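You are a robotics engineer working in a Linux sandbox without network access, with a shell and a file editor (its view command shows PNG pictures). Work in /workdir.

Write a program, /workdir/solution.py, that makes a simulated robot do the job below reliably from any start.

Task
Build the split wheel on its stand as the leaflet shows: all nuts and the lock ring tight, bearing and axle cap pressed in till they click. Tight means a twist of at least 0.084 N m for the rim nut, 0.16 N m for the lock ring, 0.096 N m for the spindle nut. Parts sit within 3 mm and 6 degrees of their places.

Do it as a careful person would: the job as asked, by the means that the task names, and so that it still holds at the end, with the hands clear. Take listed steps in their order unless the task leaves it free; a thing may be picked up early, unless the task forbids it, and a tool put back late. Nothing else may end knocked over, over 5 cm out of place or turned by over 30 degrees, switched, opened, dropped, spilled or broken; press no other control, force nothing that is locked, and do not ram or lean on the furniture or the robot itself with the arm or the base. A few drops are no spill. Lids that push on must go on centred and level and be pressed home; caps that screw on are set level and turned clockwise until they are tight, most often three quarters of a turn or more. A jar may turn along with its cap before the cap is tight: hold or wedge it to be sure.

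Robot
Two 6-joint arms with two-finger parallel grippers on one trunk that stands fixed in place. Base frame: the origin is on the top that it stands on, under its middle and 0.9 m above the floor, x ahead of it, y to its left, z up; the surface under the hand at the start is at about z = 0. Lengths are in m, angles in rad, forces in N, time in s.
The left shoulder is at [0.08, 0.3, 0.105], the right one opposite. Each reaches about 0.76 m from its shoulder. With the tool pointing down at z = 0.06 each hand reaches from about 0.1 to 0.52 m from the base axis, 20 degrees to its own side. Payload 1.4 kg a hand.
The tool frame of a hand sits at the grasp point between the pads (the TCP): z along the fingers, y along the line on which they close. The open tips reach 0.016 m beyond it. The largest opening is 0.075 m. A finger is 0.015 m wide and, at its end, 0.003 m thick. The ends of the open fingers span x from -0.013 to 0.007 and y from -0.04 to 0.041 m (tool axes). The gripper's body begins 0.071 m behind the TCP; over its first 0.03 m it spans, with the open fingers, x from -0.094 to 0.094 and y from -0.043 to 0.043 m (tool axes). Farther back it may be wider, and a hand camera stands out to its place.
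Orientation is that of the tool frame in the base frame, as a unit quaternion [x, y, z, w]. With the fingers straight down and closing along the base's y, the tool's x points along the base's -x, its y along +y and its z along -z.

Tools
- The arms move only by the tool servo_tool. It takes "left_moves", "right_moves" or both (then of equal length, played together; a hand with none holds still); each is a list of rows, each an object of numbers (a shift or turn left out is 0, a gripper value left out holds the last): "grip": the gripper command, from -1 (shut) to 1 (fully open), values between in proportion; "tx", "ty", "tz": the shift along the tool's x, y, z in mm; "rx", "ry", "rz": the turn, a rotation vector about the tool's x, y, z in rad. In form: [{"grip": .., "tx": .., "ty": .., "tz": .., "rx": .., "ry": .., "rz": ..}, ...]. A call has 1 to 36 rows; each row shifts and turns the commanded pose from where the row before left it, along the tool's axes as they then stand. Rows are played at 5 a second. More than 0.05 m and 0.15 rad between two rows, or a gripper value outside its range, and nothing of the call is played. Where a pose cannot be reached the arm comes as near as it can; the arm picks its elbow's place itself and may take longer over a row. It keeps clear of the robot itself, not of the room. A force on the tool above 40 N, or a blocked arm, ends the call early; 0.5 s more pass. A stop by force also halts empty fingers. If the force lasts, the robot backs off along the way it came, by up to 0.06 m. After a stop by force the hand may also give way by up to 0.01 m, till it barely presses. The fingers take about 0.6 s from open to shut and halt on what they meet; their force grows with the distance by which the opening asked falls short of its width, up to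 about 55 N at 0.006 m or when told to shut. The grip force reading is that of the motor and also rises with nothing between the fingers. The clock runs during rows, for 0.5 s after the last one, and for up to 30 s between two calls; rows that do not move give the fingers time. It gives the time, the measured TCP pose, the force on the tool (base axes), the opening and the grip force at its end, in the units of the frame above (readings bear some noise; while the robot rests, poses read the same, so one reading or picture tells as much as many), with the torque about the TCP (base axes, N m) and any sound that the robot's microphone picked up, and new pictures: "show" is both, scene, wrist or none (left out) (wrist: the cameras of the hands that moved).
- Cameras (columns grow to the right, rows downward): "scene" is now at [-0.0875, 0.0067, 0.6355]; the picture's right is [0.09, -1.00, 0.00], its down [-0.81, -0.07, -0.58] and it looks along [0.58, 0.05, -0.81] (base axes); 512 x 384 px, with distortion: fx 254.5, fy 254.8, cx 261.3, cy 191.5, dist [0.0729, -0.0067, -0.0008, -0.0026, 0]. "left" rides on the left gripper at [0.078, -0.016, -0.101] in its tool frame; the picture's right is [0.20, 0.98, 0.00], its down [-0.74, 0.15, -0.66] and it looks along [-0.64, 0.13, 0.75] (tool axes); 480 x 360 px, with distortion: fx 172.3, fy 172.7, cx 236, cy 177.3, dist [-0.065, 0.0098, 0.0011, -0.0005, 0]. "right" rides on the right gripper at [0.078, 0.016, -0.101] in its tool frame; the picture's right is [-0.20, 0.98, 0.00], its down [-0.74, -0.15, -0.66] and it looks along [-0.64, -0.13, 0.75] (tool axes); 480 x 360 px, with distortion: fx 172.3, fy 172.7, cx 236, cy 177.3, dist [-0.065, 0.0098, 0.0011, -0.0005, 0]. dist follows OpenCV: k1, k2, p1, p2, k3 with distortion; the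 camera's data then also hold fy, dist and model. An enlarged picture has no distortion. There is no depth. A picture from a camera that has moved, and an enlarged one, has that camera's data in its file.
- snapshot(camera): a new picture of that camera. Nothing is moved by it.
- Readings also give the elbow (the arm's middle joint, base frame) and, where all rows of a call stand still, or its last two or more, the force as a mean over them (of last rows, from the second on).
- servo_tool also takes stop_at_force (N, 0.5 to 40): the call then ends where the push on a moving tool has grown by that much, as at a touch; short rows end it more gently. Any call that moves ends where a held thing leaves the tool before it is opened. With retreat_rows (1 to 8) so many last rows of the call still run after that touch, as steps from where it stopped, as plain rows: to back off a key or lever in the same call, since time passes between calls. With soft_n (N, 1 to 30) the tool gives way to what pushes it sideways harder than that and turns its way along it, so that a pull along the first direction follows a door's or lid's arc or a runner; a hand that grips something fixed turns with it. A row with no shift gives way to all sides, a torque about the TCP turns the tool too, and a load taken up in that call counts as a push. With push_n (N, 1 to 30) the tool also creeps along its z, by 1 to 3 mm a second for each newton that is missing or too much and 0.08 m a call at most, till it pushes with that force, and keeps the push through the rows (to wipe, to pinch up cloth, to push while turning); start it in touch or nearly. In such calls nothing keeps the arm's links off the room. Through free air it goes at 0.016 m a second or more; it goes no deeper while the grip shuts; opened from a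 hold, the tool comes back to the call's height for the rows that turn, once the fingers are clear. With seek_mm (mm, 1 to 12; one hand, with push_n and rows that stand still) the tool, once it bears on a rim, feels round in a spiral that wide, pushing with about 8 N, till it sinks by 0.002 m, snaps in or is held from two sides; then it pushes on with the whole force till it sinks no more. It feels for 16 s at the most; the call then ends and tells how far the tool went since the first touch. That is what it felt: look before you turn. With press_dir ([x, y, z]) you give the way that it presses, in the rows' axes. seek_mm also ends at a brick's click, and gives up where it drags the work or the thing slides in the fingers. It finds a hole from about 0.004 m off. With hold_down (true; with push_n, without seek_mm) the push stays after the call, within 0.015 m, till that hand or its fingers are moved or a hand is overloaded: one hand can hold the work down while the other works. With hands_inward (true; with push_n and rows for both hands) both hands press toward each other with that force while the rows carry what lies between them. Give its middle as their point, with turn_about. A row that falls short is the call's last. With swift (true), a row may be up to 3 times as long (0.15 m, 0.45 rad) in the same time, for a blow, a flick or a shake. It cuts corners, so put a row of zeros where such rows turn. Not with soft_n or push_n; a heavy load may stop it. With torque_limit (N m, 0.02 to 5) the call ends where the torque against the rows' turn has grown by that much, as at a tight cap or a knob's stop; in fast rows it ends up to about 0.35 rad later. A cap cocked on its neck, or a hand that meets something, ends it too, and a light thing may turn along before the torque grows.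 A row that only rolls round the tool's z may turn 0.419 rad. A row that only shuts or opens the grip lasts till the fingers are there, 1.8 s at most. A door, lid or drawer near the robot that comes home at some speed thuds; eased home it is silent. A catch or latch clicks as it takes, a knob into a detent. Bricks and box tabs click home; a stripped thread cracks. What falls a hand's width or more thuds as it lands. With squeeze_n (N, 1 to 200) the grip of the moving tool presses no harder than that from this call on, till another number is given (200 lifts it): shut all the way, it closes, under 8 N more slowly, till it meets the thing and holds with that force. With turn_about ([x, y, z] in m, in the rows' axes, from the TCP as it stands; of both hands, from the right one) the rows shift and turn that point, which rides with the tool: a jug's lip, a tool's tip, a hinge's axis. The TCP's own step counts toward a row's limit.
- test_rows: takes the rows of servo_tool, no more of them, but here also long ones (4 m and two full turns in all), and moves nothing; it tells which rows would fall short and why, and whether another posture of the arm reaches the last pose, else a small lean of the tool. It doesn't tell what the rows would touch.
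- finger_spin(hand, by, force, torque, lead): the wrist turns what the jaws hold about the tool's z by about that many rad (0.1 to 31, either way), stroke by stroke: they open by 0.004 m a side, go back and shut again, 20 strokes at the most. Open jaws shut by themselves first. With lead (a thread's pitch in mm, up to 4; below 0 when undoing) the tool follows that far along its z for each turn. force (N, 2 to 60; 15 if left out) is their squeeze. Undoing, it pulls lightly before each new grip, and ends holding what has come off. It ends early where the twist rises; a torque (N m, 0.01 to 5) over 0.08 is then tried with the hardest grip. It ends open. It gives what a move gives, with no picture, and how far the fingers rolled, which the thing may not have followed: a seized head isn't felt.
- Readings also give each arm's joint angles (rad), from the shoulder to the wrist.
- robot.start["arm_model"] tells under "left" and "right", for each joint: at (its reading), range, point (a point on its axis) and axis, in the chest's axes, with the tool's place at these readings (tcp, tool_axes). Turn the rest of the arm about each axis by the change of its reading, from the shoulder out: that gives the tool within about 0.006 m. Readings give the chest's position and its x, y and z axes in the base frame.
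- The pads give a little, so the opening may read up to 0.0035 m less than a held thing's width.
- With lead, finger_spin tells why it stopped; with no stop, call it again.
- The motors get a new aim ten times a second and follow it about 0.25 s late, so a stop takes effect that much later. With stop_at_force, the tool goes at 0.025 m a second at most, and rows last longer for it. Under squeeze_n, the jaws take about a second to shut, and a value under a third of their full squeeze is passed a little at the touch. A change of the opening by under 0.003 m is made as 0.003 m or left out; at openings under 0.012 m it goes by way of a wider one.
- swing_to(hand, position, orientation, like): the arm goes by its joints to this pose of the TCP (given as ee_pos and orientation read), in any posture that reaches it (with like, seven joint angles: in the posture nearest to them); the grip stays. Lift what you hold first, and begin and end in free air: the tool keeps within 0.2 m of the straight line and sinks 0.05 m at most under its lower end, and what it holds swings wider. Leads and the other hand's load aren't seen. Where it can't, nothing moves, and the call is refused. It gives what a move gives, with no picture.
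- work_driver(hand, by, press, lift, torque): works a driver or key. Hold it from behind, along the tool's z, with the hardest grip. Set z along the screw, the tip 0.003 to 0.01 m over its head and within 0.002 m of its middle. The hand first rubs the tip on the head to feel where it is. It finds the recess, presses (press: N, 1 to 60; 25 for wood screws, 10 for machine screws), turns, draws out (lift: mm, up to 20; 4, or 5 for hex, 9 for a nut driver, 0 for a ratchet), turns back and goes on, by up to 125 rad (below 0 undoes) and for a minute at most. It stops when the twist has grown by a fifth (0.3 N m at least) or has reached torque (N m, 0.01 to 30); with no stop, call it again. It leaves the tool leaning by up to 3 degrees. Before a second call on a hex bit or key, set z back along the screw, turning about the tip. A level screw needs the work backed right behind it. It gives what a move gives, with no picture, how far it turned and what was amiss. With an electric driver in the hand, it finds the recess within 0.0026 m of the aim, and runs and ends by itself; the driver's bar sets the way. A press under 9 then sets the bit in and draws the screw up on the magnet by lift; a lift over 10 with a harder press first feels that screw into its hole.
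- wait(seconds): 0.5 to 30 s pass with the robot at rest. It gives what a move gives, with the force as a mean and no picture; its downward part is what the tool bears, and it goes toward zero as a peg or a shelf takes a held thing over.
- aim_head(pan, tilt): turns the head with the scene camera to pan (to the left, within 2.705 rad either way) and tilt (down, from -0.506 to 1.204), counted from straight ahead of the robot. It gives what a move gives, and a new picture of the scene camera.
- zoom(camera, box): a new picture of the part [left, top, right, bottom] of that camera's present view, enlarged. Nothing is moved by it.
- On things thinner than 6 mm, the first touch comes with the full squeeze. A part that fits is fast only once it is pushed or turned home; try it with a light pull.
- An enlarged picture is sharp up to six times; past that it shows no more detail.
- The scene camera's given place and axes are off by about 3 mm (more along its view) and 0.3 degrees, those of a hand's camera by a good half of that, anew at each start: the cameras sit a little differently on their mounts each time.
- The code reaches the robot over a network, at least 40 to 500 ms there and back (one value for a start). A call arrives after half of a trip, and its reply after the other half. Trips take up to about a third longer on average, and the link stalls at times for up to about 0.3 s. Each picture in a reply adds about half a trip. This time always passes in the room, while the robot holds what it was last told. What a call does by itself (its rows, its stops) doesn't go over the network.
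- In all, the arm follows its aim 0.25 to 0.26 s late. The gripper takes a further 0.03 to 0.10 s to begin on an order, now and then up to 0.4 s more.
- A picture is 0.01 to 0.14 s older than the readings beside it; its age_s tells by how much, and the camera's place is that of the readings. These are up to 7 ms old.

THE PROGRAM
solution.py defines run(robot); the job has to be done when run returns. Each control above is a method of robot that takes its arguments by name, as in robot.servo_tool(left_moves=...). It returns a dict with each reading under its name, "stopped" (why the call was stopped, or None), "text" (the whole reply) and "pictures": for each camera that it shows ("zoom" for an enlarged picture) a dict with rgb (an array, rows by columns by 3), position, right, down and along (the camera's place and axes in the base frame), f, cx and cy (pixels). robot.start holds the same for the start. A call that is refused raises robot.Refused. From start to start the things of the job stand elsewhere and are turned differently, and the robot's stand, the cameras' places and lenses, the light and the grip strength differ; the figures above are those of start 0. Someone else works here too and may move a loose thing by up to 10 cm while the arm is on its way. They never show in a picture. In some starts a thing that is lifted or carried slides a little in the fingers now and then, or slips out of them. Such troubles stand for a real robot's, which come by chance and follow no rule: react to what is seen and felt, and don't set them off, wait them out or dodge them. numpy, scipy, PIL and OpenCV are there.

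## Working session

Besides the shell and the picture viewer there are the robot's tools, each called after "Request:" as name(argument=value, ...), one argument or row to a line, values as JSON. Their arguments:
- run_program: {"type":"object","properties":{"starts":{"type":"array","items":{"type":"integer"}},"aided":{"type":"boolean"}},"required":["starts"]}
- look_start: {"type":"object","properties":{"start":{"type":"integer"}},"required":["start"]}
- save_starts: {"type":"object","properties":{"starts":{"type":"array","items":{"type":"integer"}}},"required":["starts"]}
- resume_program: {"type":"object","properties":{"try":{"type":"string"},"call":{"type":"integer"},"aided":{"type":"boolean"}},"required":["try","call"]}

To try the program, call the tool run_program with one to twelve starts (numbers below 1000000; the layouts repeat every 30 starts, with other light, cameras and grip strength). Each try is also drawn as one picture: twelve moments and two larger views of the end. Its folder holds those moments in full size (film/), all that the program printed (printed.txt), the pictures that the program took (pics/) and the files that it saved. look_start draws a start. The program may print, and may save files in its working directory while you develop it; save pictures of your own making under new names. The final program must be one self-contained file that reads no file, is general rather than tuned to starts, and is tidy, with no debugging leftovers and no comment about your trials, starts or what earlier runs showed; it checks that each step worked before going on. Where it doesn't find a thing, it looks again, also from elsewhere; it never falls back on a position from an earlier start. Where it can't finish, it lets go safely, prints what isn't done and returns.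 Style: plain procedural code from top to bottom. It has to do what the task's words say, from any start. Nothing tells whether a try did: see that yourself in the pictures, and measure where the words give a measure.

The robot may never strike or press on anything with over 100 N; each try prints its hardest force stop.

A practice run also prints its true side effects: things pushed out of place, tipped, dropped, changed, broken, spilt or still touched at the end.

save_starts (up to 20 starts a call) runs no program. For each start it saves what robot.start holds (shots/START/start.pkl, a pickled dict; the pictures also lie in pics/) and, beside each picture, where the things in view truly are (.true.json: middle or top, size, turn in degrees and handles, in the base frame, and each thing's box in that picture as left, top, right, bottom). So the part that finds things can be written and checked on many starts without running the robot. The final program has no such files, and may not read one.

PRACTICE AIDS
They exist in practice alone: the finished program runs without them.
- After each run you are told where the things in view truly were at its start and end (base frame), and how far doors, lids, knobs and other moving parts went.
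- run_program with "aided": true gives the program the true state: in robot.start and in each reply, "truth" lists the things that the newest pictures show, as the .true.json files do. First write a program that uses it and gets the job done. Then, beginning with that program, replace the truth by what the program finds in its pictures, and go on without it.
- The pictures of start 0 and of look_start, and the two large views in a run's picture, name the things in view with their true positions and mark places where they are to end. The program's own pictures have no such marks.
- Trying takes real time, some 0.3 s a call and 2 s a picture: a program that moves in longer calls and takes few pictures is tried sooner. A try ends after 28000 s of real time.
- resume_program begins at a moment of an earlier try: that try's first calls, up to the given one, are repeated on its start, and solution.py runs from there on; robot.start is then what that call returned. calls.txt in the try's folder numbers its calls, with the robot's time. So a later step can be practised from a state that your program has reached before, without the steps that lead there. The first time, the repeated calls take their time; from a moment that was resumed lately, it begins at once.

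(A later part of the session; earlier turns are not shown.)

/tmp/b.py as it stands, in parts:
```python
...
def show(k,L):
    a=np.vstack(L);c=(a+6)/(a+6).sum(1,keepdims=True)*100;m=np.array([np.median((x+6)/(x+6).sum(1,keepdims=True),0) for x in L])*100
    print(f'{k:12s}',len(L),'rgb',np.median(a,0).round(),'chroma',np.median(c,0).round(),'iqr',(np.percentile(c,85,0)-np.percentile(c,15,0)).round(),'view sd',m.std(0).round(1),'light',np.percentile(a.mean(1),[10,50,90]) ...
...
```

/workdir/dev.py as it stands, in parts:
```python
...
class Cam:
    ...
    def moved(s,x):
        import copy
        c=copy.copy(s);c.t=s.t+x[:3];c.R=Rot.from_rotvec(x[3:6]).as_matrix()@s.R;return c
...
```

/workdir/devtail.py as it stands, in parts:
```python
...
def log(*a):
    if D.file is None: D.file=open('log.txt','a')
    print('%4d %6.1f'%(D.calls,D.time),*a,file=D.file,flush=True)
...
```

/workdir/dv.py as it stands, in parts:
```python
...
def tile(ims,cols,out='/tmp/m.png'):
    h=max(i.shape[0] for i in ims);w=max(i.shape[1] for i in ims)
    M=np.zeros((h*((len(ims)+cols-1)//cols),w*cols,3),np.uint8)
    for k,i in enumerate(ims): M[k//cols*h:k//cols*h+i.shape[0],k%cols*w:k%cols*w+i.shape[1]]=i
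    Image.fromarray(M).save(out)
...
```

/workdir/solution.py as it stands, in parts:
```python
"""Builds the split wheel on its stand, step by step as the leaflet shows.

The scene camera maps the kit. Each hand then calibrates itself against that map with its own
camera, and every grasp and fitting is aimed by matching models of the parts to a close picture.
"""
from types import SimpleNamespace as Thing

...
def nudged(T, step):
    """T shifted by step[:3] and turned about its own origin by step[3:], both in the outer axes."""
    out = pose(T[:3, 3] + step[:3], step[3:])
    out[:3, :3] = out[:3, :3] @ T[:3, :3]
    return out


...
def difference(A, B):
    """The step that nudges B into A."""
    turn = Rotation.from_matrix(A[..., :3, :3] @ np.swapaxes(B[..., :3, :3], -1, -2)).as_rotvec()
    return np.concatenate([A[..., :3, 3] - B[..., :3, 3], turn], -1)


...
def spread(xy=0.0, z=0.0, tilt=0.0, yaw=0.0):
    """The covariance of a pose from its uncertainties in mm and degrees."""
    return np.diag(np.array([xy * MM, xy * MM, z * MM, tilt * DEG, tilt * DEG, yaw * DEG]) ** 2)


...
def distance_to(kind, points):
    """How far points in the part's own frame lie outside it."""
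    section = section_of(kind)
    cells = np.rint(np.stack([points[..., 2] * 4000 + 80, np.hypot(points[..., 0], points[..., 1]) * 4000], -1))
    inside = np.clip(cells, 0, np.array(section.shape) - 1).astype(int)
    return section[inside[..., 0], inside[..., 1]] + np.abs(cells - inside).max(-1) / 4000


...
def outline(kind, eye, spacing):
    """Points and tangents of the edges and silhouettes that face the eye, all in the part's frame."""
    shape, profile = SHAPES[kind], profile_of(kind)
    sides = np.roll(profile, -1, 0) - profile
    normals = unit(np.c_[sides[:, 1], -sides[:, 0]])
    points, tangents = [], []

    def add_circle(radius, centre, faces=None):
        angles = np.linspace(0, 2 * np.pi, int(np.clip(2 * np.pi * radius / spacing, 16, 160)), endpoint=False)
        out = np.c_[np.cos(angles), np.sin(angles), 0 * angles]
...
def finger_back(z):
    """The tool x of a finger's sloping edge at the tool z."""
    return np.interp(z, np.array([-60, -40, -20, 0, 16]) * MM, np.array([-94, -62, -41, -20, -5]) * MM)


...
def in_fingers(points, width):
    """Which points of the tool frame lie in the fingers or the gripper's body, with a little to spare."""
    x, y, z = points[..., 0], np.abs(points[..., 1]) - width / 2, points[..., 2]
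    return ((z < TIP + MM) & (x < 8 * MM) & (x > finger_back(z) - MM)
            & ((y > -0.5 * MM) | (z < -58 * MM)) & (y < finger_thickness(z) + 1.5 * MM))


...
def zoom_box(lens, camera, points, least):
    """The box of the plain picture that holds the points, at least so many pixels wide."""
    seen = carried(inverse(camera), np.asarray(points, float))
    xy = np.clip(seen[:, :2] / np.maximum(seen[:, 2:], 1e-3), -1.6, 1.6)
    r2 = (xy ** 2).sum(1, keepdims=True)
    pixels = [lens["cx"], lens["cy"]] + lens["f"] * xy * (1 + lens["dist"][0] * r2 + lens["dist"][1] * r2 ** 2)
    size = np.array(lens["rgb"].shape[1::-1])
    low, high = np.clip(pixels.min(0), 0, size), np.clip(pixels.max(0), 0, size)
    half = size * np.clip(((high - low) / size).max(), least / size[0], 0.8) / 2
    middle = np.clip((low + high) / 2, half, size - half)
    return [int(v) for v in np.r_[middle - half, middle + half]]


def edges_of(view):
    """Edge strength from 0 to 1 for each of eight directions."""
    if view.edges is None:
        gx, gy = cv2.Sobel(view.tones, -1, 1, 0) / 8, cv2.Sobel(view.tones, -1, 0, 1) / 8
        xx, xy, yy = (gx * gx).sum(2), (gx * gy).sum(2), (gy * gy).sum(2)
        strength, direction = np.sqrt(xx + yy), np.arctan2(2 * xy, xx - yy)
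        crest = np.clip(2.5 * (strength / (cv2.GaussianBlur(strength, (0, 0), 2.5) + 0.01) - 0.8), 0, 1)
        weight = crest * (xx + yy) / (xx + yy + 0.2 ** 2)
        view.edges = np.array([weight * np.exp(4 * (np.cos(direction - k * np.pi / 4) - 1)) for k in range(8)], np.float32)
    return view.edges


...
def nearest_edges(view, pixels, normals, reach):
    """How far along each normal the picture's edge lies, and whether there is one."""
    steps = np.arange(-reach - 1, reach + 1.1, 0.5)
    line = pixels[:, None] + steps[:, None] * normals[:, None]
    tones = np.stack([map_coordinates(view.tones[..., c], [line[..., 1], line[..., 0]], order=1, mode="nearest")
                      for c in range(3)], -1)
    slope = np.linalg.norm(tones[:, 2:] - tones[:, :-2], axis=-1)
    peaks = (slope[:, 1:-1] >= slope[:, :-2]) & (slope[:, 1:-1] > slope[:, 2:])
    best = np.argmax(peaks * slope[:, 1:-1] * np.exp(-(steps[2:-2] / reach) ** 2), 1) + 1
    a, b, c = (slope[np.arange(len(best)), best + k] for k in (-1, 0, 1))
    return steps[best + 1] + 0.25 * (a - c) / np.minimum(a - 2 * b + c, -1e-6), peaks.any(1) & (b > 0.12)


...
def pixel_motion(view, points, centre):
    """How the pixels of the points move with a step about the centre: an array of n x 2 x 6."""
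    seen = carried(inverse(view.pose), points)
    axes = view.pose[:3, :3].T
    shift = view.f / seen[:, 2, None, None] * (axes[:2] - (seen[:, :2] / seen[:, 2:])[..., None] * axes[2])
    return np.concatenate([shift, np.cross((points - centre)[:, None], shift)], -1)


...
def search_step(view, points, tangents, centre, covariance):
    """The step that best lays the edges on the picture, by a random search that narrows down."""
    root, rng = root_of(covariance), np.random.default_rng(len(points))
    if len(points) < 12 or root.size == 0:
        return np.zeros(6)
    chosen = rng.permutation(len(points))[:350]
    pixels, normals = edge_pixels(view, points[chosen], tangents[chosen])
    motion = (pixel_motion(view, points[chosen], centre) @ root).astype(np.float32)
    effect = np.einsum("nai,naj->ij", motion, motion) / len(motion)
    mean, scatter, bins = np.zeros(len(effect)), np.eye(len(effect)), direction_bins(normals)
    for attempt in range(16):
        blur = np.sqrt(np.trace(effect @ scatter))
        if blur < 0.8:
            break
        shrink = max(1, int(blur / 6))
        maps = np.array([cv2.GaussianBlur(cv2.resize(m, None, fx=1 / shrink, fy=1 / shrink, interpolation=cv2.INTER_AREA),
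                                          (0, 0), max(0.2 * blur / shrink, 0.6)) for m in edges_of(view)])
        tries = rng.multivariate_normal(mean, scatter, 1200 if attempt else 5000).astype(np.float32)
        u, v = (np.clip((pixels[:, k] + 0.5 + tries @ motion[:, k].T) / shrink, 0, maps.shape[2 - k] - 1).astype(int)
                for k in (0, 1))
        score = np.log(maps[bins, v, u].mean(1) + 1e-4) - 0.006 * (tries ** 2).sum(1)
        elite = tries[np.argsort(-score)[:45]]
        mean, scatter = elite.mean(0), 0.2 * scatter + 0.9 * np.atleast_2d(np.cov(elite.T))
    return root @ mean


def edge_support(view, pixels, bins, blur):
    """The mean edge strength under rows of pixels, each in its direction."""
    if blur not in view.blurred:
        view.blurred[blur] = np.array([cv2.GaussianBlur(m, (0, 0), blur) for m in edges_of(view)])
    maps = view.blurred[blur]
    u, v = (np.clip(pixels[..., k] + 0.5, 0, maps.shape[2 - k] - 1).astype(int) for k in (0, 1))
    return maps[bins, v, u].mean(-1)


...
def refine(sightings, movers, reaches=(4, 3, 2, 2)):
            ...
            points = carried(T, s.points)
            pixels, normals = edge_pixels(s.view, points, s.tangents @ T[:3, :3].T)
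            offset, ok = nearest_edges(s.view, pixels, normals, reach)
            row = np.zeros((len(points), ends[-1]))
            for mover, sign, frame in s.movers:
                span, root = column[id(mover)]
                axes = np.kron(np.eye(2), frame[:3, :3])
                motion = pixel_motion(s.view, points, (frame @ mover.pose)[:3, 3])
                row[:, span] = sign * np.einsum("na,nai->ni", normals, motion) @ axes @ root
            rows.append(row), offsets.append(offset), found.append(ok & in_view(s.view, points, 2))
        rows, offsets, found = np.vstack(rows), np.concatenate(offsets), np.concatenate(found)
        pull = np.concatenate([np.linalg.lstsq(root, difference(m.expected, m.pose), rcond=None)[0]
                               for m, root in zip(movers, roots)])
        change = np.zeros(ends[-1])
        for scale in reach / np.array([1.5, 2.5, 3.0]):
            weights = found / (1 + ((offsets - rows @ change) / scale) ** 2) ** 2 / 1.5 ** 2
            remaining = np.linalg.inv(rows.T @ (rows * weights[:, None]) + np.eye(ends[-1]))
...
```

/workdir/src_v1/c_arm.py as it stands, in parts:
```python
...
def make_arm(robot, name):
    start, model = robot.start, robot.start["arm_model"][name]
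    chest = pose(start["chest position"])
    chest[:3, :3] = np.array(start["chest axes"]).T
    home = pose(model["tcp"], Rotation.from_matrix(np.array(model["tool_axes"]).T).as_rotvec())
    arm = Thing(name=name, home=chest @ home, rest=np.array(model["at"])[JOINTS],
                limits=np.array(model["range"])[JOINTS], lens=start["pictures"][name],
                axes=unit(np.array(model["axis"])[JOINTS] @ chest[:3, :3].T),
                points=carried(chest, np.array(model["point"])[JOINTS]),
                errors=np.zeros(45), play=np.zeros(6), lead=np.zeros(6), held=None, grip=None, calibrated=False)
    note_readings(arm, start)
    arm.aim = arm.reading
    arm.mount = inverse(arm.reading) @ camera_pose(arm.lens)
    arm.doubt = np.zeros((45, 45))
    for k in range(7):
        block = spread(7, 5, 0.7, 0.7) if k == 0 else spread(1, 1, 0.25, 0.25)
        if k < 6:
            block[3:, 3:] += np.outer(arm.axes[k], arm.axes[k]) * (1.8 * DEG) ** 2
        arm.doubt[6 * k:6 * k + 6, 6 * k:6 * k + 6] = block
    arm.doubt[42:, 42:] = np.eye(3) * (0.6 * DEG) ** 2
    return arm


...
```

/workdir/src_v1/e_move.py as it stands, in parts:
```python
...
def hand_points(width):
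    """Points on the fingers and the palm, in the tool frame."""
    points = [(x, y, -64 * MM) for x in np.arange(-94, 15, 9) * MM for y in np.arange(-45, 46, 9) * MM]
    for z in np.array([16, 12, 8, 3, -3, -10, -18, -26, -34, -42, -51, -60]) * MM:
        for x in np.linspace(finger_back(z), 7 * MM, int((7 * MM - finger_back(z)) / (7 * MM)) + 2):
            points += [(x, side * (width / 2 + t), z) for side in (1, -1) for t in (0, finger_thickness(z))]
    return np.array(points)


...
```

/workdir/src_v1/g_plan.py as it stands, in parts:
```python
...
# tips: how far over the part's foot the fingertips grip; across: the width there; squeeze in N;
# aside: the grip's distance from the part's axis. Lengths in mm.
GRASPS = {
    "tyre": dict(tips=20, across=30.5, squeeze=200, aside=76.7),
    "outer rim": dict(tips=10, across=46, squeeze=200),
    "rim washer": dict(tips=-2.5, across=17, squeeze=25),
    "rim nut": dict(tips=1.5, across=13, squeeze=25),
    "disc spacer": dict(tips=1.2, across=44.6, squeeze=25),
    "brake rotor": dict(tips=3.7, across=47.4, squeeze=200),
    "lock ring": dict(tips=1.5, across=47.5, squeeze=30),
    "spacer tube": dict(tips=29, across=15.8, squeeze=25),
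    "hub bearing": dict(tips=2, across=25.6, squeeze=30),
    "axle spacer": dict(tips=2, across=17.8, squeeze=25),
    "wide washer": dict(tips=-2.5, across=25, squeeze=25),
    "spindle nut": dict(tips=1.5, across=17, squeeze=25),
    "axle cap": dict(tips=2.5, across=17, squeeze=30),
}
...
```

View /tmp/m.png

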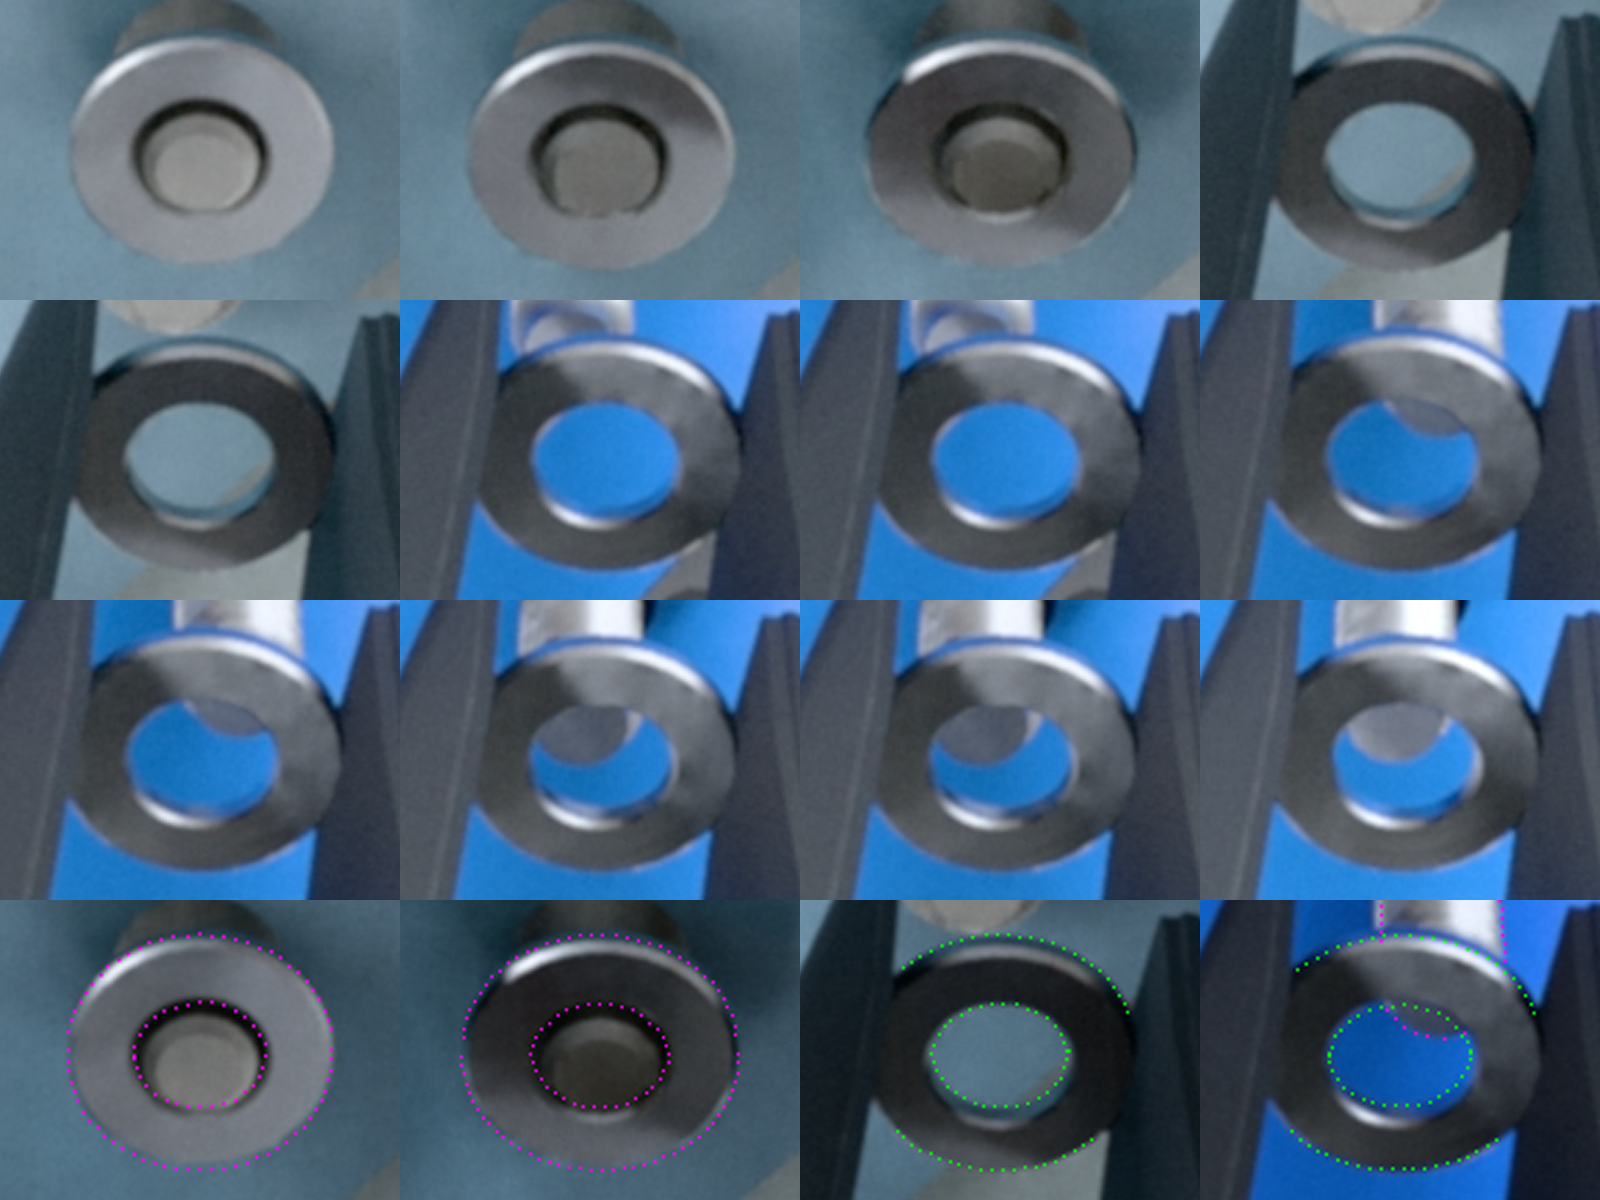

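```bash
cd /workdir; cat > src/a_head.py <<'E'
"""Builds the split wheel on its stand, step by step as the leaflet shows.

The scene camera maps the kit. Each hand then calibrates itself against that map with its own
camera, and every grasp and fitting is aimed by matching models of the parts to a close picture.
Units are m and rad, except in the tables, which say what they use. A pose is a 4 x 4 matrix.
"""
from types import SimpleNamespace as Thing

import cv2
import numpy as np
from scipy.ndimage import map_coordinates
from scipy.spatial.transform import Rotation

MM = 0.001
DEG = np.pi / 180
UP = np.array([0.0, 0.0, 1.0])
TIP = 16 * MM
PINCH = np.array([0, 0, 13]) * MM
OPENING = 75 * MM
BOARD_SIZE = np.array([217.6, 778, 9]) * MM
BOARD_COLOUR = np.array([95, 122, 138])
LEAFLET_SIZE = np.array([4, 420, 307]) * MM
LEAFLET_LEAN = 12 * DEG


class Setback(Exception):
    """A step did not work out; the message says how."""


# ---------------------------------------------------------------- the kit and the leaflet's steps

def ring(inner, outer, height, outer_bevel=0.0, inner_bevel=0.0):
    half = [(inner, inner_bevel), (inner + inner_bevel, 0), (outer - outer_bevel, 0), (outer, outer_bevel)]
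    return list(dict.fromkeys(half + [(r, height - z) for r, z in half[::-1]]))


def peg(radius, height, pin):
    return [(0, 0), (radius, 0), (radius, height), (pin, height), (pin, height + 3), (0, height + 3)]


def bolt_circle(radius, count, first):
    angles = (first + np.arange(count) * 360 / count) * DEG
    return [(radius * np.cos(a), radius * np.sin(a)) for a in angles]


STUDS = bolt_circle(50, 4, 45)

# In mm and degrees. profile: the (radius, height) outline that is turned about the part's axis;
# marks: further circles (radius, height, x, y); corners: the radii of the corners of a polygon that
# stands for the outermost wall; period: the turn after which it looks the same; sided: it has an
# upper side; peg: what it rests on in the kit; colour: as seen beside a board of BOARD_COLOUR.
SHAPES = {
    "hub": dict(profile=[(0, 0), (25, 0), (25, 16.2), (68.8, 16.2), (68.8, 18.3), (61, 18.4), (61, 46),
                         (59.05, 50.4), (17, 50.4), (17, 93.6), (15.8, 95.2), (13.9, 95.2), (13.2, 88),
                         (9.3, 88), (9.3, 49), (5, 49), (5, 126.2), (4.4, 127.1), (0, 127.1)],
                period=90, sided=True, colour=(185, 192, 200)),
    "tyre": dict(profile=[(61.5, 2), (70, 0), (80, 0.5), (88.4, 4.8), (91.6, 12), (92, 18.5), (91.6, 25),
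                          (88.4, 32.2), (80, 36.5), (70, 37), (61.5, 35)], colour=(55, 56, 57)),
    "outer rim": dict(profile=[(17.6, 0), (59, 0), (59, 6), (68.7, 6), (68.7, 9), (23, 9), (23, 19), (17.6, 19)],
                      marks=[(4.55, 9, x, y) for x, y in STUDS], period=90, sided=True, colour=(15, 80, 165)),
    "brake rotor": dict(profile=[(17.6, 0), (54.9, 0), (54.9, 2.7), (23.7, 2.7), (23.7, 9), (17.6, 9)],
                        sided=True, peg="rotor peg", colour=(140, 145, 150)),
    "disc spacer": dict(profile=ring(17.6, 22.5, 8.1, 0.6, 0.6), colour=(160, 50, 55)),
    "axle spacer": dict(profile=ring(5.3, 9, 10, 0.4, 0.8), colour=(15, 110, 55)),
    "spacer tube": dict(profile=ring(5.7, 8, 38, 0.4, 0.6), colour=(110, 70, 20)),
    "axle cap": dict(profile=[(0, 0), (8, 0), (8.5, 0.5), (8.5, 10.9), (5.5, 14.1), (0, 14.1)],
                     sided=True, colour=(170, 150, 30)),
    "rim nut": dict(profile=ring(4.3, 6.5, 10), corners=[7.5] * 6, period=60, colour=(110, 105, 25)),
    "hub bearing": dict(profile=ring(5.2, 13, 8, 0.8, 0.5), marks=[(10.6, 8, 0, 0), (6.9, 8, 0, 0)],
                        colour=(150, 120, 100)),
    "lock ring": dict(profile=[(18.6, 0), (22.8, 0), (22.8, 9), (17.2, 9), (17.2, 1.8)],
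                      corners=[24, 22.8] * 30, period=12, colour=(31, 38, 46)),
    "spindle nut": dict(profile=ring(5.3, 8.5, 9), corners=[9.8] * 6, period=60, colour=(130, 135, 140)),
    "wide washer": dict(profile=ring(5.3, 12.5, 3, 0.4, 0.8), peg="wide peg", colour=(120, 125, 130)),
    "rim washer": dict(profile=ring(4.3, 8.5, 2.1, 0.5, 0.5), peg="washer peg", colour=(120, 125, 130)),
    "stud": dict(profile=[(0, 0), (3.9, 0), (3.9, 21.6), (3, 22.9), (0, 22.9)]),
    "rotor peg": dict(profile=peg(24, 10, 17)),
    "wide peg": dict(profile=peg(8, 9, 4.7)),
    "washer peg": dict(profile=peg(5.8, 9, 3.7)),
}

# Heights in mm over the hub's foot. seat: the part's foot on the finished wheel; gates: where the foot enters
# something tight on its way down; rest: how far over its seat the part lies till it is screwed or pressed home;
# drop: how far over its seat it is let go, where the fingers can't follow it; studs: one goes on each stud;
# pitch and twist (N m): its thread and how hard it is tightened; press: the fingers' opening for pressing it.
STEPS = [
    dict(kind="tyre", seat=18.4, gates=[50.4], drop=13),
    dict(kind="outer rim", seat=49.8, gates=[95.2, 73.3]),
    dict(kind="rim washer", seat=58.8, gates=[73.3], drop=3.5, studs=True),
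    dict(kind="rim nut", seat=60.8, gates=[73.3], rest=4.5, studs=True, pitch=1.25, twist=0.3),
    dict(kind="disc spacer", seat=68.8, gates=[95.2]),
    dict(kind="brake rotor", seat=76.8, gates=[95.2]),
    dict(kind="lock ring", seat=85.8, gates=[95.2], rest=3.6, pitch=1, twist=0.5),
    dict(kind="spacer tube", seat=49.5, gates=[127], drop=18),
    dict(kind="hub bearing", seat=88, gates=[127], rest=2, drop=6, press=16),
    dict(kind="axle spacer", seat=96, gates=[127]),
    dict(kind="wide washer", seat=106, gates=[127]),
    dict(kind="spindle nut", seat=109, gates=[127], rest=4.5, pitch=1.25, twist=0.35),
    dict(kind="axle cap", seat=118, gates=[127], rest=2, press=0),
]

# In mm. tips: how far over the part's foot the fingertips grip; across: its width there;
# aside: the grip's distance from the part's axis; squeeze (N): a limit for what a hard grip might spoil.
GRASPS = {
    "tyre": dict(tips=20, across=30.5, aside=76.7),
    "outer rim": dict(tips=10, across=46),
    "rim washer": dict(tips=-2.5, across=17),
    "rim nut": dict(tips=1.5, across=13),
    "disc spacer": dict(tips=1.2, across=44.6),
    "brake rotor": dict(tips=3.7, across=47.4),
    "lock ring": dict(tips=1.5, across=47.5),
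    "spacer tube": dict(tips=29, across=15.8),
    "hub bearing": dict(tips=2, across=25.6),
    "axle spacer": dict(tips=2, across=17.8),
    "wide washer": dict(tips=-2.5, across=25),
    "spindle nut": dict(tips=1.5, across=17),
    "axle cap": dict(tips=2.5, across=17, squeeze=30),
}


# ---------------------------------------------------------------- poses

def pose(position=(0, 0, 0), turn=(0, 0, 0)):
    """A pose from a position and a rotation vector."""
    T = np.eye(4)
    T[:3, :3] = Rotation.from_rotvec(turn).as_matrix()
    T[:3, 3] = position
    return T


def nudged(T, step):
    """T shifted by step[:3] and turned about its own origin by step[3:], both in the outer axes."""
    out = pose(T[:3, 3] + step[:3], step[3:])
    out[:3, :3] = out[:3, :3] @ T[:3, :3]
    return out


def difference(A, B):
    """The step that nudges B into A."""
    turn = Rotation.from_matrix(A[..., :3, :3] @ np.swapaxes(B[..., :3, :3], -1, -2)).as_rotvec()
    return np.concatenate([A[..., :3, 3] - B[..., :3, 3], turn], -1)


def about_z(angle):
    return pose(turn=(0, 0, angle))


def raised(T, height):
    return pose(height * UP) @ T


def inverse(T):
    return np.linalg.inv(T)


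def carried(T, points):
    return points @ np.swapaxes(T[..., :3, :3], -1, -2) + T[..., None, :3, 3]


def length(v):
    return np.linalg.norm(v, axis=-1)


def unit(v):
    return v / (length(v)[..., None] + 1e-12)


def heading(T):
    """The turn about the vertical, read from the y axis, which stays level in parts and in the tool."""
    return np.arctan2(-T[0, 1], T[1, 1])


def lean(T):
    return np.arccos(np.clip(T[2, 2], -1, 1))


def wrapped(angle, period=2 * np.pi):
    return (angle + period / 2) % period - period / 2


def spread(xy=0.0, z=0.0, tilt=0.0, yaw=0.0):
    """The covariance of a pose from its uncertainties in mm and degrees."""
    return np.diag(np.array([xy * MM, xy * MM, z * MM, tilt * DEG, tilt * DEG, yaw * DEG]) ** 2)


def grid_of(xs, ys):
    return np.stack(np.meshgrid(xs, ys, [0.0]), -1).reshape(-1, 3)


# ---------------------------------------------------------------- models of the parts and the fingers

def profile_of(kind):
    return np.array(SHAPES[kind]["profile"], float) * MM


def radius_of(kind):
    return profile_of(kind)[:, 0].max()


def height_of(kind):
    return profile_of(kind)[:, 1].max()


def period_of(kind):
    return SHAPES[kind].get("period", 0) * DEG


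def flipped(kind, T):
    return T @ pose(height_of(kind) * UP, (0, np.pi, 0))


def doubt_of(part, xy, z, tilt, yaw):
    """As spread, without a turn that would not show."""
    return spread(xy, z, tilt, yaw * (period_of(part.kind) > 0 or lean(part.pose) > 30 * DEG))


def section_of(kind):
    """The signed distance to the profile, on a grid of 0.25 mm that begins 20 mm under the foot."""
    shape = SHAPES[kind]
    if "section" not in shape:
        corners = np.array(shape["profile"], float) + [0, 20]
        filled = np.zeros((corners.max(0)[::-1] * 4 + 80).astype(int), np.uint8)
        cv2.fillPoly(filled, [np.rint(corners * 4).astype(np.int32)], 1)
        outside, inside = (cv2.distanceTransform(m, cv2.DIST_L2, 5) for m in (1 - filled, filled))
        shape["section"] = (outside - np.maximum(inside - 1, 0)) * MM / 4
    return shape["section"]


def distance_to(kind, points):
    """How far points in the part's own frame lie outside it."""
    section = section_of(kind)
    cells = np.rint(np.stack([points[..., 2] * 4000 + 80, length(points[..., :2]) * 4000], -1))
    inside = np.clip(cells, 0, np.array(section.shape) - 1).astype(int)
    return section[inside[..., 0], inside[..., 1]] + np.abs(cells - inside).max(-1) / 4000


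def surface_points(kind):
    count = int(np.clip(radius_of(kind) / MM * 0.8, 12, 60))
    return np.array([(x, y, z) for r, z in profile_of(kind) for x, y in bolt_circle(r, count, 0)])


def body_points(kind, count):
    """Points spread through the part's material."""
    rng = np.random.default_rng(0)
    points = rng.uniform((-1, -1, 0), (1, 1, 1), (200 * count, 3)) * ([radius_of(kind)] * 2 + [height_of(kind)])
    return points[distance_to(kind, points) < -0.4 * MM][:count]


def box_about(T, radius, height):
    return carried(T, np.array([(x, y, z) for x, y in bolt_circle(radius, 8, 0) for z in (0, height)]))


def solids_of(parts):
    """The (kind, pose) pairs that make up the parts."""
    return [(part.kind, part.pose) for part in parts] + [
        ("stud", part.pose @ pose(np.array([x, y, 50.4]) * MM)) for part in parts if part.kind == "hub" for x, y in STUDS]


def outline(kind, eye, spacing):
    """Points and tangents of the edges and silhouettes that face the eye, all in the part's frame."""
    shape, profile = SHAPES[kind], profile_of(kind)
    sides = np.roll(profile, -1, 0) - profile
    normals = unit(np.c_[sides[:, 1], -sides[:, 0]])
    points, tangents = [], []

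    def add_circle(radius, centre, faces=None):
        angles = np.linspace(0, 2 * np.pi, int(np.clip(2 * np.pi * radius / spacing, 16, 160)), endpoint=False)
        out = np.c_[np.cos(angles), np.sin(angles), 0 * angles]
        on = out * radius + centre
        keep = np.ones(len(on), bool)
        if faces is not None:
            a, b = (((eye - on) * (out * n[0] + UP * n[1])).sum(1) > 0 for n in faces)
            keep = (a != b) | (a & b & (faces[0] @ faces[1] < 0.5))
        points.append(on[keep])
        tangents.append(np.cross(UP, out)[keep])

    def add_line(a, b):
        count = int(np.clip(length(b - a) / spacing, 2, 20))
        points.append(np.linspace(a, b, count + 2)[1:-1])
        tangents.append(np.tile(unit(b - a), (count, 1)))

    for i, (r, z) in enumerate(profile):
        before, after = normals[i - 1], normals[i]
        if r == 0 or before[0] * after[1] <= before[1] * after[0]:
            continue
        if "corners" in shape and r == profile[:, 0].max():
            radii = np.array(shape["corners"]) * MM
            corners = np.c_[radii[:, None] * bolt_circle(1, len(radii), 0), np.full(len(radii), z)]
            ends = np.roll(corners, -1, 0)
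            facing = ((eye - corners) * np.cross(ends - corners, UP)).sum(1) > 0
            for k in range(len(radii)):
                if facing[k] or (eye[2] - z) * (2 * (z > 0) - 1) > 0:
                    add_line(corners[k], ends[k])
                if z == 0 and facing[k] != facing[k - 1] and radii[k] == radii.max():
                    add_line(corners[k], corners[k] + UP * sides[i, 1])
            continue
        add_circle(r, UP * z, (before, after))
        if after[0] > 0.9999 and sides[i, 1] > 3 * MM and length(eye[:2]) > r:
            for side in (1, -1):
                angle = np.arctan2(eye[1], eye[0]) + side * np.arccos(r / length(eye[:2]))
                foot = np.array([r * np.cos(angle), r * np.sin(angle), z])
                add_line(foot, foot + UP * sides[i, 1])
    for r, z, x, y in shape.get("marks", []):
        add_circle(r * MM, np.array([x, y, z]) * MM)
    return np.vstack(points), np.vstack(tangents)


def finger_back(z):
    """The tool x of a finger's sloping edge at the tool z."""
    return np.interp(z, np.array([-60, -40, -20, 0, 16]) * MM, np.array([-94, -62, -41, -20, -5]) * MM)


def finger_thickness(z):
    return np.interp(z, np.array([-60, -20, 16]) * MM, np.array([27, 10, 3]) * MM)


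def finger_ends(width):
    return np.array([(x * MM, side * (width / 2 + 1.5 * MM), TIP) for x in (7, -5) for side in (1, -1)])


def hand_points(width):
    """Points on the fingers and the palm, in the tool frame."""
    points = [(x, y, -64 * MM) for x in np.arange(-94, 15, 9) * MM for y in np.arange(-45, 46, 9) * MM]
    for z in np.array([16, 12, 8, 3, -3, -10, -18, -26, -34, -42, -51, -60]) * MM:
        for x in np.linspace(finger_back(z), 7 * MM, int((7 * MM - finger_back(z)) / (7 * MM)) + 2):
            points += [(x, side * (width / 2 + t), z) for side in (1, -1) for t in (0, finger_thickness(z))]
    return np.array(points)


def in_fingers(points, width):
    """Which points of the tool frame lie in the fingers or the gripper's body, with a little to spare."""
    x, y, z = points[..., 0], np.abs(points[..., 1]) - width / 2, points[..., 2]
    return ((z < TIP + MM) & (x < 8 * MM) & (x > finger_back(z) - MM)
            & ((y > -0.5 * MM) | (z < -58 * MM)) & (y < finger_thickness(z) + 1.5 * MM))


def hidden(points, viewer, solids):
    """Which points the solids or the viewer's fingers hide from its camera."""
    eye = (viewer.pose @ viewer.mount)[:3, 3]
    rays, reach = unit(eye - points), length(eye - points)
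    out = np.zeros(len(points), bool)
    if viewer.width is not None:
        steps = np.arange(70, 160, 1.5) * MM
        along = carried(inverse(viewer.pose), eye - steps[:, None] * rays[:, None])
        out = (in_fingers(along, viewer.width) & (steps < reach[:, None] + MM)).any(1)
    for kind, T in solids:
        size = np.hypot(radius_of(kind), height_of(kind) / 2)
        start, way = carried(inverse(T), points), rays @ T[:3, :3]
        to_middle = UP * height_of(kind) / 2 - start
        nearest = np.clip((to_middle * way).sum(1), 0, reach)
        near = ~out & (length(to_middle - nearest[:, None] * way) < size)
        if near.any():
            steps = np.cumsum(np.minimum(0.3 * 1.15 ** np.arange(100), 2.5)) * MM
            lengths = np.maximum(nearest[near] - size, 0)[:, None] + steps[steps < 2 * size]
            out[near] = (distance_to(kind, start[near, None] + lengths[..., None] * way[near, None]) < -0.2 * MM).any(1)
    return out
E
cat > src/b_vision.py <<'E'


# ---------------------------------------------------------------- pictures

def camera_pose(picture):
    T = pose(picture["position"])
    T[:3, :3] = Rotation.from_matrix(np.c_[picture["right"], picture["down"], picture["along"]]).as_matrix()
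    return T


def view_of(picture, camera):
    """A picture without distortion, ready for matching, as taken from the given camera pose."""
    rgb = picture["rgb"].astype(np.float32)
    return Thing(pose=camera, f=picture["f"], centre=np.array([picture["cx"], picture["cy"]]), rgb=rgb,
                 tones=np.sqrt(cv2.GaussianBlur(rgb, (0, 0), 0.8) + 10), edges=None, blurred={})


def project(view, points):
    seen = carried(inverse(view.pose), points)
    return view.centre + view.f * seen[..., :2] / np.maximum(seen[..., 2:], 1e-3)


def in_view(view, points, margin=4):
    pixels = project(view, points)
    return ((pixels > margin) & (pixels < np.array(view.rgb.shape[1::-1]) - 1 - margin)).all(-1)


def cropped(view, points):
    """The part of the view that holds the points."""
    pixels, size = project(view, points), np.array(view.rgb.shape[1::-1])
    low = np.clip(pixels.min(0) - 8, 0, size - 16).astype(int)
    high = np.clip(pixels.max(0) + 8, low + 16, size).astype(int)
    window = np.s_[low[1]:high[1], low[0]:high[0]]
    return Thing(pose=view.pose, f=view.f, centre=view.centre - low, rgb=view.rgb[window], tones=view.tones[window],
                 edges=edges_of(view)[(slice(None),) + window], blurred={})


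def zoom_box(lens, camera, points, least):
    """The box of the plain picture that holds the points, at least so many pixels wide."""
    seen = carried(inverse(camera), points)
    xy = np.clip(seen[:, :2] / np.maximum(seen[:, 2:], 1e-3), -1.6, 1.6)
    r2 = (xy ** 2).sum(1, keepdims=True)
    pixels = [lens["cx"], lens["cy"]] + lens["f"] * xy * (1 + lens["dist"][0] * r2 + lens["dist"][1] * r2 ** 2)
    size = np.array(lens["rgb"].shape[1::-1])
    low, high = np.clip(pixels.min(0), 0, size), np.clip(pixels.max(0), 0, size)
    half = size * np.clip(((high - low) / size).max(), least / size[0], 0.8) / 2
    middle = np.clip((low + high) / 2, half, size - half)
    return [int(v) for v in np.r_[middle - half, middle + half]]


def pixel_index(pixels, shape):
    return tuple(np.clip(pixels[..., k] + 0.5, 0, shape[-1 - k] - 1).astype(int) for k in (1, 0))


def edges_of(view):
    """Edge strength from 0 to 1 for each of eight directions."""
    if view.edges is None:
        gx, gy = cv2.Sobel(view.tones, -1, 1, 0) / 8, cv2.Sobel(view.tones, -1, 0, 1) / 8
        xx, xy, yy = (gx * gx).sum(2), (gx * gy).sum(2), (gy * gy).sum(2)
        strength, direction = np.sqrt(xx + yy), np.arctan2(2 * xy, xx - yy)
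        crest = np.clip(2.5 * (strength / (cv2.GaussianBlur(strength, (0, 0), 2.5) + 0.01) - 0.8), 0, 1)
        weight = crest * (xx + yy) / (xx + yy + 0.2 ** 2)
        view.edges = np.float32([weight * np.exp(4 * (np.cos(direction - k * np.pi / 4) - 1)) for k in range(8)])
    return view.edges


def edge_pixels(view, points, tangents):
    """The pixels of points on edges, and the edges' normals there."""
    pixels = project(view, points)
    along = unit(project(view, points + 0.1 * MM * tangents) - pixels)
    return pixels, along[..., ::-1] * [1, -1]


def direction_bins(normals):
    return np.rint(np.arctan2(normals[..., 1], normals[..., 0]) / (np.pi / 8)).astype(int) % 8


def edge_support(view, pixels, normals, blur):
    """The mean edge strength under rows of pixels, each in its direction."""
    if blur not in view.blurred:
        view.blurred[blur] = np.array([cv2.GaussianBlur(m, (0, 0), blur) for m in edges_of(view)])
    maps = view.blurred[blur]
    return maps[(direction_bins(normals),) + pixel_index(pixels, maps.shape)].mean(-1)


def nearest_edges(view, pixels, normals, reach):
    """How far along each normal the picture's edge lies, and whether there is one."""
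    steps = np.arange(-reach - 1, reach + 1.1, 0.5)
    line = pixels[:, None] + steps[:, None] * normals[:, None]
    tones = np.stack([map_coordinates(view.tones[..., c], [line[..., 1], line[..., 0]], order=1, mode="nearest")
                      for c in range(3)], -1)
    slope = length(tones[:, 2:] - tones[:, :-2])
    peaks = (slope[:, 1:-1] >= slope[:, :-2]) & (slope[:, 1:-1] > slope[:, 2:])
    best = np.argmax(peaks * slope[:, 1:-1] * np.exp(-(steps[2:-2] / reach) ** 2), 1) + 1
    a, b, c = (slope[np.arange(len(best)), best + k] for k in (-1, 0, 1))
    return steps[best + 1] + 0.25 * (a - c) / np.minimum(a - 2 * b + c, -1e-6), peaks.any(1) & (b > 0.12)


# ---------------------------------------------------------------- laying models on a picture

def fit_of(kind, T, doubt, free=False):
    """A pose to be fitted, with the covariance of what is expected. A free one is searched for by itself."""
    return Thing(kind=kind, pose=T, expected=T, doubt=doubt, left=doubt, free=free, match=0.0)


def viewer_at(T, doubt, arm=None):
    """The fit of what carries the camera: an arm's tool, with its fingers and load, or the camera alone."""
    viewer = fit_of(None, T, doubt)
    viewer.mount, viewer.width = (arm.mount, arm.width) if arm else (np.eye(4), None)
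    viewer.load = [(arm.held.kind, arm.grip)] if arm and arm.held else []
    return viewer


def trace_edges(view, viewer, fits, others):
    """Gives each fit the points and tangents, in its own frame, of those of its edges that the view shows."""
    view.pose = viewer.pose @ viewer.mount
    eye = view.pose[:3, 3]
    solids = solids_of(fits + others) + [(kind, viewer.pose @ grip) for kind, grip in viewer.load]
    for fit in fits:
        points, tangents = [], []
        for kind, T in solids_of([fit]):
            on, along = outline(kind, carried(inverse(T), eye[None])[0], 4 * length(T[:3, 3] - eye) / view.f)
            points.append(carried(T, on))
            tangents.append(along @ T[:3, :3].T)
        points, tangents = np.vstack(points), np.vstack(tangents)
        keep = in_view(view, points)
        if keep.any():
            keep[keep] = ~hidden(points[keep], viewer, solids)
        fit.points, fit.tangents = carried(inverse(fit.pose), points[keep]), tangents[keep] @ fit.pose[:3, :3]
        fit.count, fit.shown = keep.sum(), keep.mean()


def edges_in_place(fits):
    return (np.vstack([np.zeros((0, 3))] + [carried(fit.pose, fit.points) for fit in fits]),
            np.vstack([np.zeros((0, 3))] + [fit.tangents @ fit.pose[:3, :3].T for fit in fits]))


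def pixel_motion(view, points, centre):
    """How the pixels of the points move with a step about the centre: an array of n x 2 x 6."""
    seen = carried(inverse(view.pose), points)
    axes = view.pose[:3, :3].T
    shift = view.f / seen[:, 2, None, None] * (axes[:2] - (seen[:, :2] / seen[:, 2:])[..., None] * axes[2])
    return np.concatenate([shift, np.cross((points - centre)[:, None], shift)], -1)


def root_of(covariance):
    values, vectors = np.linalg.eigh(covariance)
    return vectors[:, values > 1e-12] * np.sqrt(values[values > 1e-12])


def search_step(view, fits, moved):
    """The step of the moved fit that best lays the fits' edges on the picture, by a random search that narrows."""
    points, tangents = edges_in_place(fits)
    root, rng = root_of(moved.doubt), np.random.default_rng(len(points))
    if len(points) < 12 or root.size == 0:
        return np.zeros(6)
    chosen = rng.permutation(len(points))[:350]
    pixels, normals = edge_pixels(view, points[chosen], tangents[chosen])
    motion = np.float32(pixel_motion(view, points[chosen], moved.pose[:3, 3]) @ root)
    effect = np.einsum("nai,naj->ij", motion, motion) / len(motion)
    mean, scatter, bins = np.zeros(len(effect)), np.eye(len(effect)), direction_bins(normals)
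    for attempt in range(16):
        blur = np.sqrt(np.trace(effect @ scatter))
        if blur < 0.8:
            break
        shrink = int(np.clip(blur / 6, 1, min(view.rgb.shape[:2]) / 8))
        maps = [cv2.resize(m, None, fx=1 / shrink, fy=1 / shrink, interpolation=cv2.INTER_AREA) for m in edges_of(view)]
        maps = np.array([cv2.GaussianBlur(m, (0, 0), max(0.2 * blur / shrink, 0.6)) for m in maps])
        tries = np.float32(rng.multivariate_normal(mean, scatter, 1200 if attempt else 5000))
        u, v = (np.clip((pixels[:, k] + 0.5 + tries @ motion[:, k].T) / shrink, 0, maps.shape[2 - k] - 1).astype(int)
                for k in (0, 1))
        score = np.log(maps[bins, v, u].mean(1) + 1e-4) - 0.006 * (tries ** 2).sum(1)
        elite = tries[np.argsort(-score)[:45]]
        mean, scatter = elite.mean(0), 0.2 * scatter + 0.9 * np.atleast_2d(np.cov(elite.T))
    return root @ mean


def search_turn(view, fit):
    """The turn about the fit's own axis that best lays its holes, studs and corners on the picture."""
    doubt = np.sqrt(fit.pose[:3, 2] @ fit.doubt[3:, 3:] @ fit.pose[:3, 2])
    telling = np.abs((unit(np.cross(UP, fit.points)) * fit.tangents).sum(1)) < 0.999
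    if telling.sum() < 8 or doubt < 1.2 * DEG:
        return 0.0
    angles = np.linspace(-1, 1, 91) * min(3 * doubt, period_of(fit.kind) / 2)
    turned = np.array([fit.pose @ about_z(angle) for angle in angles])
    edges = edge_pixels(view, carried(turned, fit.points[telling]),
                        fit.tangents[telling] @ np.swapaxes(turned[:, :3, :3], 1, 2))
    return angles[np.argmax(edge_support(view, *edges, 1.2) * np.exp(-0.02 * (angles / doubt) ** 2))]


def refine(view, viewer, fits, reaches):
    """Draws the viewer and the fits to the nearest edges, looking so many pixels far in each round.

    Leaves in each its pose and remaining covariance, and in each fit the share of its edges that matched.
    """
    fits = [fit for fit in fits if len(fit.points)]
    movers = [viewer] + fits
    roots = [root_of(m.doubt) for m in movers]
    ends = np.cumsum([0] + [root.shape[1] for root in roots])
    columns = [slice(a, b) for a, b in zip(ends, ends[1:])]
    owner = np.repeat(np.arange(1, len(movers)), [len(fit.points) for fit in fits])
    for reach in reaches if fits else ():
        points, tangents = edges_in_place(fits)
        pixels, normals = edge_pixels(view, points, tangents)
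        offsets, found = nearest_edges(view, pixels, normals, reach)
        found &= in_view(view, points, 2)
        rows, pull = np.zeros((len(points), ends[-1])), np.zeros(ends[-1])
        for k, (m, root, column) in enumerate(zip(movers, roots, columns)):
            own, sign = (owner > 0, -1) if m is viewer else (owner == k, 1)
            motion = pixel_motion(view, points[own], m.pose[:3, 3])
            rows[own, column] = sign * np.einsum("na,nai->ni", normals[own], motion) @ root
            pull[column] = np.linalg.lstsq(root, difference(m.expected, m.pose), rcond=None)[0]
        change = np.zeros(ends[-1])
        for scale in reach / np.array([1.5, 2.5, 3.0]):
            weights = found / (1 + ((offsets - rows @ change) / scale) ** 2) ** 2 / 1.5 ** 2
            remaining = np.linalg.inv(rows.T @ (rows * weights[:, None]) + np.eye(ends[-1]))
            change = remaining @ (rows.T @ (weights * offsets) + pull)
        for m, root, column in zip(movers, roots, columns):
            m.pose, m.left = nudged(m.pose, root @ change[column]), root @ remaining[column, column] @ root.T
        matched = found & (np.abs(offsets - rows @ change) < 1.0)
        for k, fit in enumerate(fits, 1):
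            fit.match = matched[owner == k].mean()
        view.pose = viewer.pose @ viewer.mount


def lay_on(view, viewer, fits, others):
    """Fits the viewer and the fits to the view, coarsely and then finely. The others only hide things."""
    trace_edges(view, viewer, fits, others)
    free, landmarks = [fit for fit in fits if fit.free], [fit for fit in fits if not fit.free]
    enough = sum(fit.count for fit in landmarks) > 150
    viewer.pose = nudged(viewer.pose, -search_step(view, landmarks if enough else fits, viewer))
    view.pose = viewer.pose @ viewer.mount
    for fit in free:
        fit.pose = nudged(fit.pose, search_step(view, [fit], fit))
        fit.pose = fit.pose @ about_z(search_turn(view, fit))
    for reaches in ((4, 3), (2.5, 2, 2)):
        trace_edges(view, viewer, fits, others)
        refine(view, viewer, fits, reaches)
E
```

```text
(no output)
```

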